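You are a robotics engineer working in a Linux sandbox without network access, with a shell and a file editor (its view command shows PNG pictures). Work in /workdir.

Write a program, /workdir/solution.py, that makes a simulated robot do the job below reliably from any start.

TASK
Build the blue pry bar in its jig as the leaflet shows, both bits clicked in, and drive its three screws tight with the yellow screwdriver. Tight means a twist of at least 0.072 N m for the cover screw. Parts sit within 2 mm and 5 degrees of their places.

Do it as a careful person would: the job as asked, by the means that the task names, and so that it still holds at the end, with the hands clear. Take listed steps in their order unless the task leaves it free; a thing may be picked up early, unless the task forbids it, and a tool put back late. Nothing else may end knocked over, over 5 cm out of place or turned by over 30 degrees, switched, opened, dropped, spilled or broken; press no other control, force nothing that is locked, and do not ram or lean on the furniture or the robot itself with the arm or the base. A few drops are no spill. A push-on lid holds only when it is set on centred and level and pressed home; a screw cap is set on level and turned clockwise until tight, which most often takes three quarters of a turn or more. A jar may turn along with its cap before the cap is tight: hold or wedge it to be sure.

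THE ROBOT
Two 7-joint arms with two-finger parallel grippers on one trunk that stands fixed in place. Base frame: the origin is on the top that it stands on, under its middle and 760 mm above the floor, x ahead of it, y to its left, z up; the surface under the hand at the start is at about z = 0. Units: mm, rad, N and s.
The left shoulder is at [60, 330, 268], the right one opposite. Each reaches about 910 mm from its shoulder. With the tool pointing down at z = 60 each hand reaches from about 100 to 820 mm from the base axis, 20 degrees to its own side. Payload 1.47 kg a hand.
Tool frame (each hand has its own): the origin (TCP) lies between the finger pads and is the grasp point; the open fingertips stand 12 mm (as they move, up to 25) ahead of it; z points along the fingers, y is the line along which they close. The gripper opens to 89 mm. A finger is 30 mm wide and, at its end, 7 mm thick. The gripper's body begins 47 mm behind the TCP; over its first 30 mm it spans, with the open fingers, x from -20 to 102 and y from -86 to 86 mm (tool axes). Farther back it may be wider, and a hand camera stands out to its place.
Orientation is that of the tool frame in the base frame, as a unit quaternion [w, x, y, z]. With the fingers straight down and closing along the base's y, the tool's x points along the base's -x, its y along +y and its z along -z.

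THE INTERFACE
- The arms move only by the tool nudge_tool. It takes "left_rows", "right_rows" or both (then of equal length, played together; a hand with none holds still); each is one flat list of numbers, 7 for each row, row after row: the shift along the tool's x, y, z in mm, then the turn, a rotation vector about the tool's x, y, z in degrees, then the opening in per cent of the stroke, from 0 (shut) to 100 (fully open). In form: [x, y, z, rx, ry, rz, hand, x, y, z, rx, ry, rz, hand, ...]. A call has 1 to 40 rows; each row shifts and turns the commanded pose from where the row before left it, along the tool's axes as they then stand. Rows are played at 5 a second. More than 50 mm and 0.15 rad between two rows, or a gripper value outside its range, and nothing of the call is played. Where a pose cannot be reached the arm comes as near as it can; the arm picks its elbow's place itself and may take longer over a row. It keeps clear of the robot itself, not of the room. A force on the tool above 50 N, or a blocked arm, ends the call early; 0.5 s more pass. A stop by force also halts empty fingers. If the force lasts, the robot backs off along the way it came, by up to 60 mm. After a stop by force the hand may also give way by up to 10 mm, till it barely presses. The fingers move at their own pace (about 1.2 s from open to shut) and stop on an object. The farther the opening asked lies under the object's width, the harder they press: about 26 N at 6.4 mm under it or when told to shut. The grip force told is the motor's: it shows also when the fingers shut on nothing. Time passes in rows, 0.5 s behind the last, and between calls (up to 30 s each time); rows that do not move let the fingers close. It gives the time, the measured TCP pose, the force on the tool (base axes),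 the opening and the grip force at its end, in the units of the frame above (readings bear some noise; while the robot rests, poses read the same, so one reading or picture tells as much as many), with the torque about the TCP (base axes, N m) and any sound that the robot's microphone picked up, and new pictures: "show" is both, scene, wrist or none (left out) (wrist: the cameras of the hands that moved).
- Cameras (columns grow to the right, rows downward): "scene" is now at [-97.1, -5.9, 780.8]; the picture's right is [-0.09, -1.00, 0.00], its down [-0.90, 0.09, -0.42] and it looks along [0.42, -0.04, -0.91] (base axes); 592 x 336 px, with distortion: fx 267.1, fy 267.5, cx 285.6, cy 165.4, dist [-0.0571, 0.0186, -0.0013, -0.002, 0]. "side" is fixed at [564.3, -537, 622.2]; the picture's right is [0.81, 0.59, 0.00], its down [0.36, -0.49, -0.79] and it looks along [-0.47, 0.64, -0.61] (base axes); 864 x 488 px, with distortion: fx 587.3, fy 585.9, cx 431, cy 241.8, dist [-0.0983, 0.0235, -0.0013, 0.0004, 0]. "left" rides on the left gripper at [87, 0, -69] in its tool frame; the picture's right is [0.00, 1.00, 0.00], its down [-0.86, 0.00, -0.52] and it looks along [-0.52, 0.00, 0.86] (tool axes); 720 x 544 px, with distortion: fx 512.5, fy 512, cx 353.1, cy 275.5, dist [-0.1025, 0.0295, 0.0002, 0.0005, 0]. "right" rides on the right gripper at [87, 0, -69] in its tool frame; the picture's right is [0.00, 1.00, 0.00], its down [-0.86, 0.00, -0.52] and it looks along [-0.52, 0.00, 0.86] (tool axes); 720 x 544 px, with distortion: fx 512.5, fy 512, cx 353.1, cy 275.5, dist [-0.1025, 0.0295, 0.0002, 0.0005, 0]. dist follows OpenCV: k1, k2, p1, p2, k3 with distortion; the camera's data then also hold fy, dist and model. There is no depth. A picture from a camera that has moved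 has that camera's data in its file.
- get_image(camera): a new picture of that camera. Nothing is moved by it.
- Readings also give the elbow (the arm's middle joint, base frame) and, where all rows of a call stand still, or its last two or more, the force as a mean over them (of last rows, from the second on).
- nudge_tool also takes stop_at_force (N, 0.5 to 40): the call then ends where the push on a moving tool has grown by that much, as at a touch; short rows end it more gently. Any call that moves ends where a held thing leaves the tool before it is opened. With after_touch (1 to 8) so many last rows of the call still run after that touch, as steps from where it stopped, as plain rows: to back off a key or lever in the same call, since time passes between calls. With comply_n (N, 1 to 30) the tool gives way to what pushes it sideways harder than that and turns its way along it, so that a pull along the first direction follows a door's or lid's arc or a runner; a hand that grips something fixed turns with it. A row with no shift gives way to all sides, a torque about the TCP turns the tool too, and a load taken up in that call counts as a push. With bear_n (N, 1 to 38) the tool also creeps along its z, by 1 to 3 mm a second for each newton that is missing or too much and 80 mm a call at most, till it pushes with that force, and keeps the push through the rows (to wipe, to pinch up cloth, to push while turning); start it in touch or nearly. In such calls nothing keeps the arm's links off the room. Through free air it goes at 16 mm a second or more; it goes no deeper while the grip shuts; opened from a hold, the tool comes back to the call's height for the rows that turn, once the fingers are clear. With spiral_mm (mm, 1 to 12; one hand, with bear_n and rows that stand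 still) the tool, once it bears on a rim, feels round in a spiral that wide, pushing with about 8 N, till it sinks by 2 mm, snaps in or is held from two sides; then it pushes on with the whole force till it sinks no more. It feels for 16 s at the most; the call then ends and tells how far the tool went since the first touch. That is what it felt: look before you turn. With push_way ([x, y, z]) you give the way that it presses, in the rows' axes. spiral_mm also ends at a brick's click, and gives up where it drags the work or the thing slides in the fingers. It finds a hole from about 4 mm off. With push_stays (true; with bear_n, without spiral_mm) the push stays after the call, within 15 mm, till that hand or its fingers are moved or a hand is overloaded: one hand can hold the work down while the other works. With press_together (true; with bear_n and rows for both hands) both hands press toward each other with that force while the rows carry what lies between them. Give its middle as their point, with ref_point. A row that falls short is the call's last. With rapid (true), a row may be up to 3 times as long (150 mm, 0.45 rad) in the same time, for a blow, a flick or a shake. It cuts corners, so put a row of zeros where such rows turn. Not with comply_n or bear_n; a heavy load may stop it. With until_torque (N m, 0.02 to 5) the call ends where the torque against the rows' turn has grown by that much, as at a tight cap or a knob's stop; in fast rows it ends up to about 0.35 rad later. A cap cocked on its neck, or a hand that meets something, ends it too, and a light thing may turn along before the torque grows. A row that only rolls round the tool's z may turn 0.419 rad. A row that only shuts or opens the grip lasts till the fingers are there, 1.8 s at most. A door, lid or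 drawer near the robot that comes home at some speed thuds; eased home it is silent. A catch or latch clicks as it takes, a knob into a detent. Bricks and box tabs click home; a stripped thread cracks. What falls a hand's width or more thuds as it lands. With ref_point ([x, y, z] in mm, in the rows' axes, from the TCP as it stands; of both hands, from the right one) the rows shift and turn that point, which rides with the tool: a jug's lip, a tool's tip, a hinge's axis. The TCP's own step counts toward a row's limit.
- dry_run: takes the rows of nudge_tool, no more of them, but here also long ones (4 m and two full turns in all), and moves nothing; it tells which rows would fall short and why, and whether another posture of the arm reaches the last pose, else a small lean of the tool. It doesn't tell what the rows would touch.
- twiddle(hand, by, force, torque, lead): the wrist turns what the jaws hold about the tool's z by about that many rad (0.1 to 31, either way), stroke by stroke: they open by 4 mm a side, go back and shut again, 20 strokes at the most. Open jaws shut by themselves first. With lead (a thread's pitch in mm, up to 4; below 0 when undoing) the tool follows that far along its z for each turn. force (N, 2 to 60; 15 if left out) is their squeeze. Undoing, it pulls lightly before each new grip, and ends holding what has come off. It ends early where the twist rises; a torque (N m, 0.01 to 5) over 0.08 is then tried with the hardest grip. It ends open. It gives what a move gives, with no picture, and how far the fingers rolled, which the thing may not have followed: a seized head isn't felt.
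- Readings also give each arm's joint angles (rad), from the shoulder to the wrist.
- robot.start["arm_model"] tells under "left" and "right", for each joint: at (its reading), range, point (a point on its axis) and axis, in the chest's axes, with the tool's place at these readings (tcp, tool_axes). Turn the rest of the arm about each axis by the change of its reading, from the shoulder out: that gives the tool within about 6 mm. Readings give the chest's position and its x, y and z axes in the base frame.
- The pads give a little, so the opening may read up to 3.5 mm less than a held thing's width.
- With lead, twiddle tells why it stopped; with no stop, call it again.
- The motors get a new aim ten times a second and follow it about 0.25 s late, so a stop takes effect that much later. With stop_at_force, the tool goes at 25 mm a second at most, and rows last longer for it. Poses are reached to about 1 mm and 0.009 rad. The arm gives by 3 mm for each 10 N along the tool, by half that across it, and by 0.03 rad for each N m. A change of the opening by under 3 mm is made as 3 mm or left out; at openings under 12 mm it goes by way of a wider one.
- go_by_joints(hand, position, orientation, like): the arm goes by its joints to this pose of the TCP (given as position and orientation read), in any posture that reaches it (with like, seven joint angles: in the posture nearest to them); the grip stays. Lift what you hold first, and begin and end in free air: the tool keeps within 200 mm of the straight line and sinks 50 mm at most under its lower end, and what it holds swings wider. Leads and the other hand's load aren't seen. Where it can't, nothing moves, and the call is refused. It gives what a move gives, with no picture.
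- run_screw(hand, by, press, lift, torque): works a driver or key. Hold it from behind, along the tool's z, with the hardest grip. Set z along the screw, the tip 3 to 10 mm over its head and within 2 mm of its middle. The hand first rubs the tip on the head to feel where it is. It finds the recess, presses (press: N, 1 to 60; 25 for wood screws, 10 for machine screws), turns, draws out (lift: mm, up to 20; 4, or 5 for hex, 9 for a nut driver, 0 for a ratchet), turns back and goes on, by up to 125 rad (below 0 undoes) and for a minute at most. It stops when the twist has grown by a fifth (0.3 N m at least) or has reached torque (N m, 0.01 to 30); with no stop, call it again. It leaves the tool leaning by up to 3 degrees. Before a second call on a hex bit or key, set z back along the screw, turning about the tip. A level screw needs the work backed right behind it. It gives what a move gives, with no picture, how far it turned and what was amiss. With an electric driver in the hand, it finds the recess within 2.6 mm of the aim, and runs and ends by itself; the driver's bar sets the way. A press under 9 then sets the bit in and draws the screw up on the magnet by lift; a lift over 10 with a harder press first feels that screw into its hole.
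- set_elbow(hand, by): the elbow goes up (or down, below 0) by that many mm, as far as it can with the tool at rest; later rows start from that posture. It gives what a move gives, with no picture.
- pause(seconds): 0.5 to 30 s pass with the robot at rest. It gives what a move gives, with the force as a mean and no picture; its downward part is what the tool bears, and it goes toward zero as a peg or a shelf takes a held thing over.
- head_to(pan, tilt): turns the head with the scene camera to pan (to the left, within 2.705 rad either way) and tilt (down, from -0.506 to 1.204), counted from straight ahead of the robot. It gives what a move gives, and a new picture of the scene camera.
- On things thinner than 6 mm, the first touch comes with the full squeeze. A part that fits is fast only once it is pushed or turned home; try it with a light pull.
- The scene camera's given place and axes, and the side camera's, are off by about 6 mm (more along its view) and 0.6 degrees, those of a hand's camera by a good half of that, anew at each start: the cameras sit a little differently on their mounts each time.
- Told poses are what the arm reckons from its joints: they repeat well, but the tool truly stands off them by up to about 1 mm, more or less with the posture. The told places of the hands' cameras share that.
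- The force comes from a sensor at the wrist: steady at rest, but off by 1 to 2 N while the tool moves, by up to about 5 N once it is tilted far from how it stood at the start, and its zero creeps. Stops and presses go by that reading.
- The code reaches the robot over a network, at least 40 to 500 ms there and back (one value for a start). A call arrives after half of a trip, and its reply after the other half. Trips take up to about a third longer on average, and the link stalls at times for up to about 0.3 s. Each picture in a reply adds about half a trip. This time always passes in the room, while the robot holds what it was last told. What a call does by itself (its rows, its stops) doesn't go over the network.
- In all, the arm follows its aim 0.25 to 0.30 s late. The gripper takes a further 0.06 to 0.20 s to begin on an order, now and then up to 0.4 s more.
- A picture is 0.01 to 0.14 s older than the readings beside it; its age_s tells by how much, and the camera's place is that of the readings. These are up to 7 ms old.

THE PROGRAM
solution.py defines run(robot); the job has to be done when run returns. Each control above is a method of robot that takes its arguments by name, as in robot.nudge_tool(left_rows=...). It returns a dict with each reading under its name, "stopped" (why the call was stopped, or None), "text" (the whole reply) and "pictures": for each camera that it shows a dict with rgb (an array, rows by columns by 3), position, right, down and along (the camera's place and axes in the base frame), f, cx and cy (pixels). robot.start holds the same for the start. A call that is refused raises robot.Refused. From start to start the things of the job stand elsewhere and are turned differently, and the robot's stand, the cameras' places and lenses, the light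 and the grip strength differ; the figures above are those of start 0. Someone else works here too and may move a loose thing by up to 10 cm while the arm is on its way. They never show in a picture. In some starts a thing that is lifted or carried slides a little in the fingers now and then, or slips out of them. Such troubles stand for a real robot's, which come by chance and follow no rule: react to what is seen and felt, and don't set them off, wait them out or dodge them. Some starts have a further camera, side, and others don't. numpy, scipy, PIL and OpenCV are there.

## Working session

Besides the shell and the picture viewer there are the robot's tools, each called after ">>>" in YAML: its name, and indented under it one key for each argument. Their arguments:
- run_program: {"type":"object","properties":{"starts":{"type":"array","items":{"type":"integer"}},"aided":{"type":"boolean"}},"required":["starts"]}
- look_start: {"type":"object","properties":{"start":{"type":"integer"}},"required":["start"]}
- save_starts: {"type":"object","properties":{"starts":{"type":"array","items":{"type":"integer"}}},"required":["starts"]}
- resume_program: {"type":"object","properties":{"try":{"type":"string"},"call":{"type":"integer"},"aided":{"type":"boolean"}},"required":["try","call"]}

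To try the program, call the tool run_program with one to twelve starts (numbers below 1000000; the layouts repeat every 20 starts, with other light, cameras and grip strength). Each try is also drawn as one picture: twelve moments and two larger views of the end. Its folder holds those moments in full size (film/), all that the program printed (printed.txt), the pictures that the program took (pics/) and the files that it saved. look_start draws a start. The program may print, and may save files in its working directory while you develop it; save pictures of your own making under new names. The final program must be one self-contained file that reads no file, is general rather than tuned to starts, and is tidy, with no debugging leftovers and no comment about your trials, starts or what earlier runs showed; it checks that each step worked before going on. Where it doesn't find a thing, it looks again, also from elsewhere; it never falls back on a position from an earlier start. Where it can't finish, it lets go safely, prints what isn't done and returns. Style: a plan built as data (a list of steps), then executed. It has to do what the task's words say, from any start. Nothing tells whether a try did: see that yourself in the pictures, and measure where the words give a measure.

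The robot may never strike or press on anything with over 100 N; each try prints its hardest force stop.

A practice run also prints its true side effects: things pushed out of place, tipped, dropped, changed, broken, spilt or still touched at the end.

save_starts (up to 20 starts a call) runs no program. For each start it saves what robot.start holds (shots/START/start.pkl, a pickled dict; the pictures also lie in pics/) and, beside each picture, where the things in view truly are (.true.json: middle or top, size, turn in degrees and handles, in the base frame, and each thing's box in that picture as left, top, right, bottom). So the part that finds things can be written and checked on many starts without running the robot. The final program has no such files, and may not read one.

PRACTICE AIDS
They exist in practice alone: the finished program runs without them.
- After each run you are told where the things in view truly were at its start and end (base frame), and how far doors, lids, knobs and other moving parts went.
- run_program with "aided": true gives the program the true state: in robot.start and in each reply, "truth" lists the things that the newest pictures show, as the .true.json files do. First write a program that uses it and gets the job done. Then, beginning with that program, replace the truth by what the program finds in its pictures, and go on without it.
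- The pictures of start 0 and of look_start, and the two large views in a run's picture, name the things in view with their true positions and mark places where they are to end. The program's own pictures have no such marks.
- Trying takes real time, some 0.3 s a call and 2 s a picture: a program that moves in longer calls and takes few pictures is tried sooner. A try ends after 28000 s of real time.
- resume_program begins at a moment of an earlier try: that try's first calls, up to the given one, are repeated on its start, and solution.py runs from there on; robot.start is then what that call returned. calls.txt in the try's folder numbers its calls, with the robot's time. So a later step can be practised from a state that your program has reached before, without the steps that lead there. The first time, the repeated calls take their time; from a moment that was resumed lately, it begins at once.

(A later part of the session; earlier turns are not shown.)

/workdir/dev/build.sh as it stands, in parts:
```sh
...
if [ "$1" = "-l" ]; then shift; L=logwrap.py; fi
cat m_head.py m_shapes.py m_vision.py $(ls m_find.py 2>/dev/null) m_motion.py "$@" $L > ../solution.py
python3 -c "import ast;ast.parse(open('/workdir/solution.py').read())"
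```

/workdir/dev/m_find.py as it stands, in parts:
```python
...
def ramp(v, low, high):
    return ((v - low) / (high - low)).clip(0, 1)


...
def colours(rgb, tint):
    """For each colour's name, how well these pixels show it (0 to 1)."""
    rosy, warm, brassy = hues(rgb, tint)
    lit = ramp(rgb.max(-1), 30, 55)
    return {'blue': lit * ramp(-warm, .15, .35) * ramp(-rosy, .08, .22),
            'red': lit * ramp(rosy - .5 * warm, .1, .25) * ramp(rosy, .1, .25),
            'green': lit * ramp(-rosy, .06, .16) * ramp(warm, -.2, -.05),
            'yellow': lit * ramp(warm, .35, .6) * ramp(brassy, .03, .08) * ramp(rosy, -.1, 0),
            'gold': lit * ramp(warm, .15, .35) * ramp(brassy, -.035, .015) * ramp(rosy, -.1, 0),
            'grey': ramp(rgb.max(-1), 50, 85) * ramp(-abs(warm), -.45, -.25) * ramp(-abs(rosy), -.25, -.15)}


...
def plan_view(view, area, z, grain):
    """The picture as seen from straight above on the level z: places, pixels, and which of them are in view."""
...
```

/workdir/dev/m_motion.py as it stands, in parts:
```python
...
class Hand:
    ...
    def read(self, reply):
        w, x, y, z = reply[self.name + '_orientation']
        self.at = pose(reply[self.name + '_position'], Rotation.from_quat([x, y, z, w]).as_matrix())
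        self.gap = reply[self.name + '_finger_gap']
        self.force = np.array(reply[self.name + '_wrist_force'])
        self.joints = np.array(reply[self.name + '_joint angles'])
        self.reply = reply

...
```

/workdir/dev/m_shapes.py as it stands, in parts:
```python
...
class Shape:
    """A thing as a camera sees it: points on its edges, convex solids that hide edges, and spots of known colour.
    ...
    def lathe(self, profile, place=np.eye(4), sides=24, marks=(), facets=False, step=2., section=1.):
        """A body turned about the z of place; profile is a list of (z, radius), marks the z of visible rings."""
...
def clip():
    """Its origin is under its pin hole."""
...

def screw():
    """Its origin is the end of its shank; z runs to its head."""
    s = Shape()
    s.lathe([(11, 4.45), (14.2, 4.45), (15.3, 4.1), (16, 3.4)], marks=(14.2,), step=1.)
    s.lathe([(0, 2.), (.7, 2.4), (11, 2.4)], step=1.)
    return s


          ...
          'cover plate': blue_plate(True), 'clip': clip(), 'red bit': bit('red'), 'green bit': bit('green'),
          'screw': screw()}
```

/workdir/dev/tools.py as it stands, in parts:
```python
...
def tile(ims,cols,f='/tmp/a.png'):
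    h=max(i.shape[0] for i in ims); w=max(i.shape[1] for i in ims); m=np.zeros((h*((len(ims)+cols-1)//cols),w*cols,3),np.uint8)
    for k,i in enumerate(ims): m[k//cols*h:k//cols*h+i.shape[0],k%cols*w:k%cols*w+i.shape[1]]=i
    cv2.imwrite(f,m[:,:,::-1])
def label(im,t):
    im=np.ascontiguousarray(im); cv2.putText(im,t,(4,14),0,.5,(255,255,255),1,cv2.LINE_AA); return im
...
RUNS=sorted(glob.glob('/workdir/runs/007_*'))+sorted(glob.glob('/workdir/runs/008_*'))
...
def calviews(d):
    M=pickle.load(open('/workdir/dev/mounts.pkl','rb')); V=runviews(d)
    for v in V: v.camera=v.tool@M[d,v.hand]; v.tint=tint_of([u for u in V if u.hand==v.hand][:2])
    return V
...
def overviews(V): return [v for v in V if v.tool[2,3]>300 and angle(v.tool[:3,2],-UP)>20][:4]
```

View /tmp/a.png

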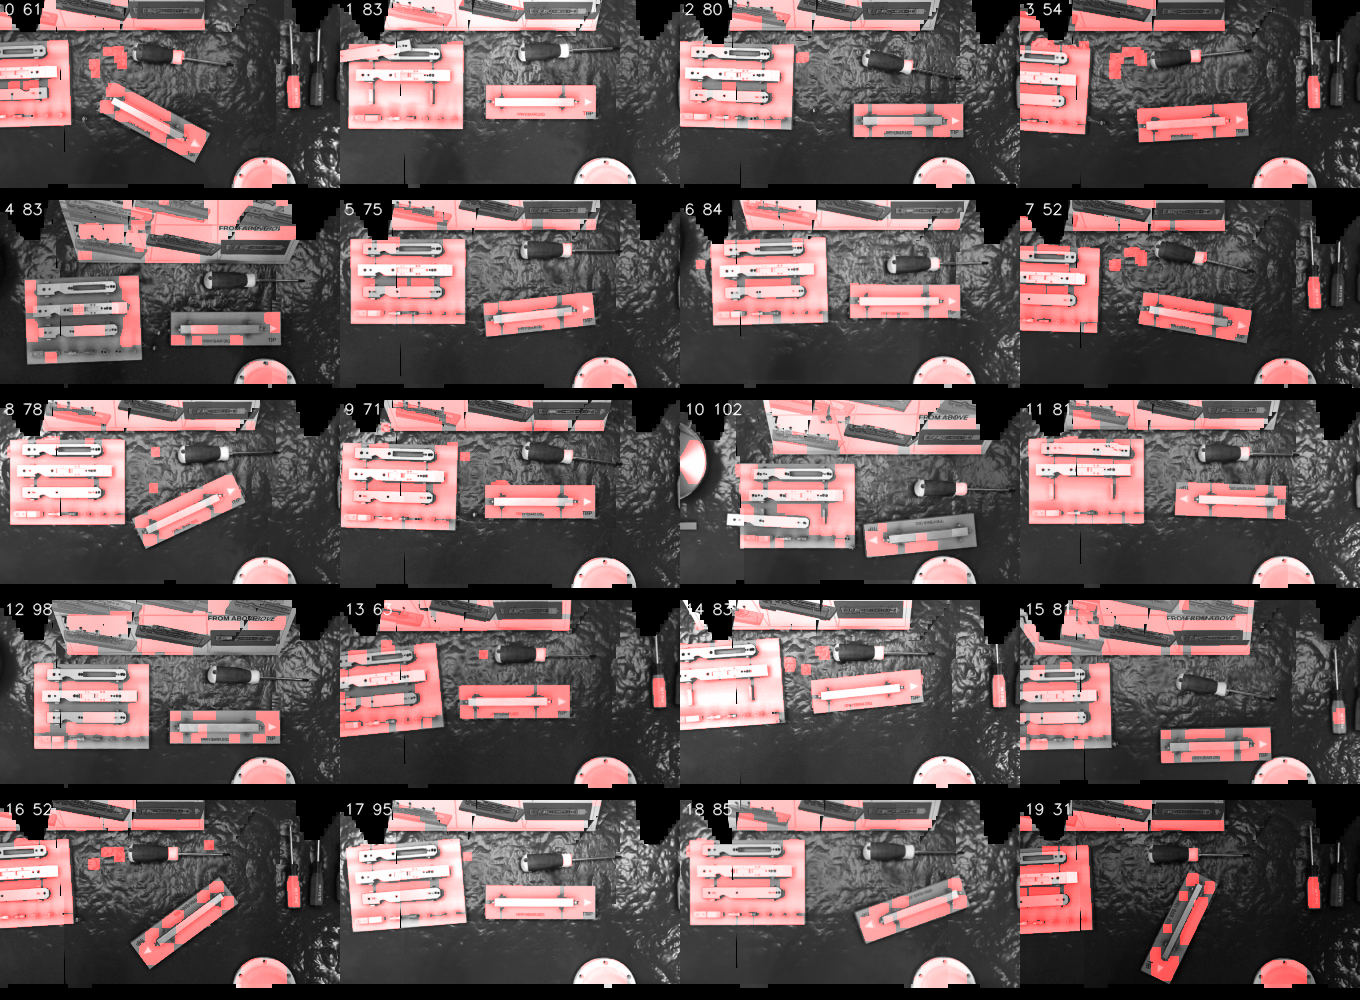

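```bash
cd /workdir/dev; python3 - <<'E'
import re
s=open('m_find.py').read()
s=s.replace("""            'grey': ramp(""","""            'wood': lit * ramp(warm, .25, .45) * ramp(-brassy, -.04, 0) * ramp(brassy, -.25, -.17),
            'grey': ramp(""")
open('m_find.py','w').write(s)
s=open('m_shapes.py').read()
s=s.replace('''def screw():
    """Its origin is the end of its shank; z runs to its head."""
    s = Shape()
    s.lathe([(11, 4.45), (14.2, 4.45), (15.3, 4.1), (16, 3.4)], marks=(14.2,), step=1.)
    s.lathe([(0, 2.), (.7, 2.4), (11, 2.4)], step=1.)
    return s
''','''def screw(whole):
    """Its origin is the end of its shank; z runs to its head."""
    s = Shape()
    s.lathe([(11, 4.45), (14.2, 4.45), (15.3, 4.1), (16, 3.4)], marks=(14.2, 16), step=1.)
    if whole:
        s.lathe([(0, 2.), (.7, 2.4), (11, 2.4)], step=.6)
    return s
''').replace("'screw': screw()}","'screw': screw(True), 'head': screw(False)}")
open('m_shapes.py','w').write(s)
E
cd /workdir; python3 - <<'E'
exec(open('/workdir/dev/tools.py').read())
ims=[]
for k in range(20):
    d=RUNS[k]; V=overviews(calviews(d))[:2]
    area=(40,440,-480,200)
    L=[]
    for v in V:
        places,rgb,seen=plan_view(v,area,8,2.)
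        L.append(colours(rgb,v.tint)['wood']*seen)
    m=np.max(L,0)
    im=(rgb*seen[...,None]).clip(0,255).astype(np.uint8)
    ob=cv2.morphologyEx((m>.5).astype(np.uint8),cv2.MORPH_OPEN,np.ones((3,3),np.uint8))>0
    im[ob]=(255,0,0)
    ims.append(label(im[::-1,::-1].copy(),'%d'%(k)))
tile(ims,4)
E
```

```text
(no output)
```

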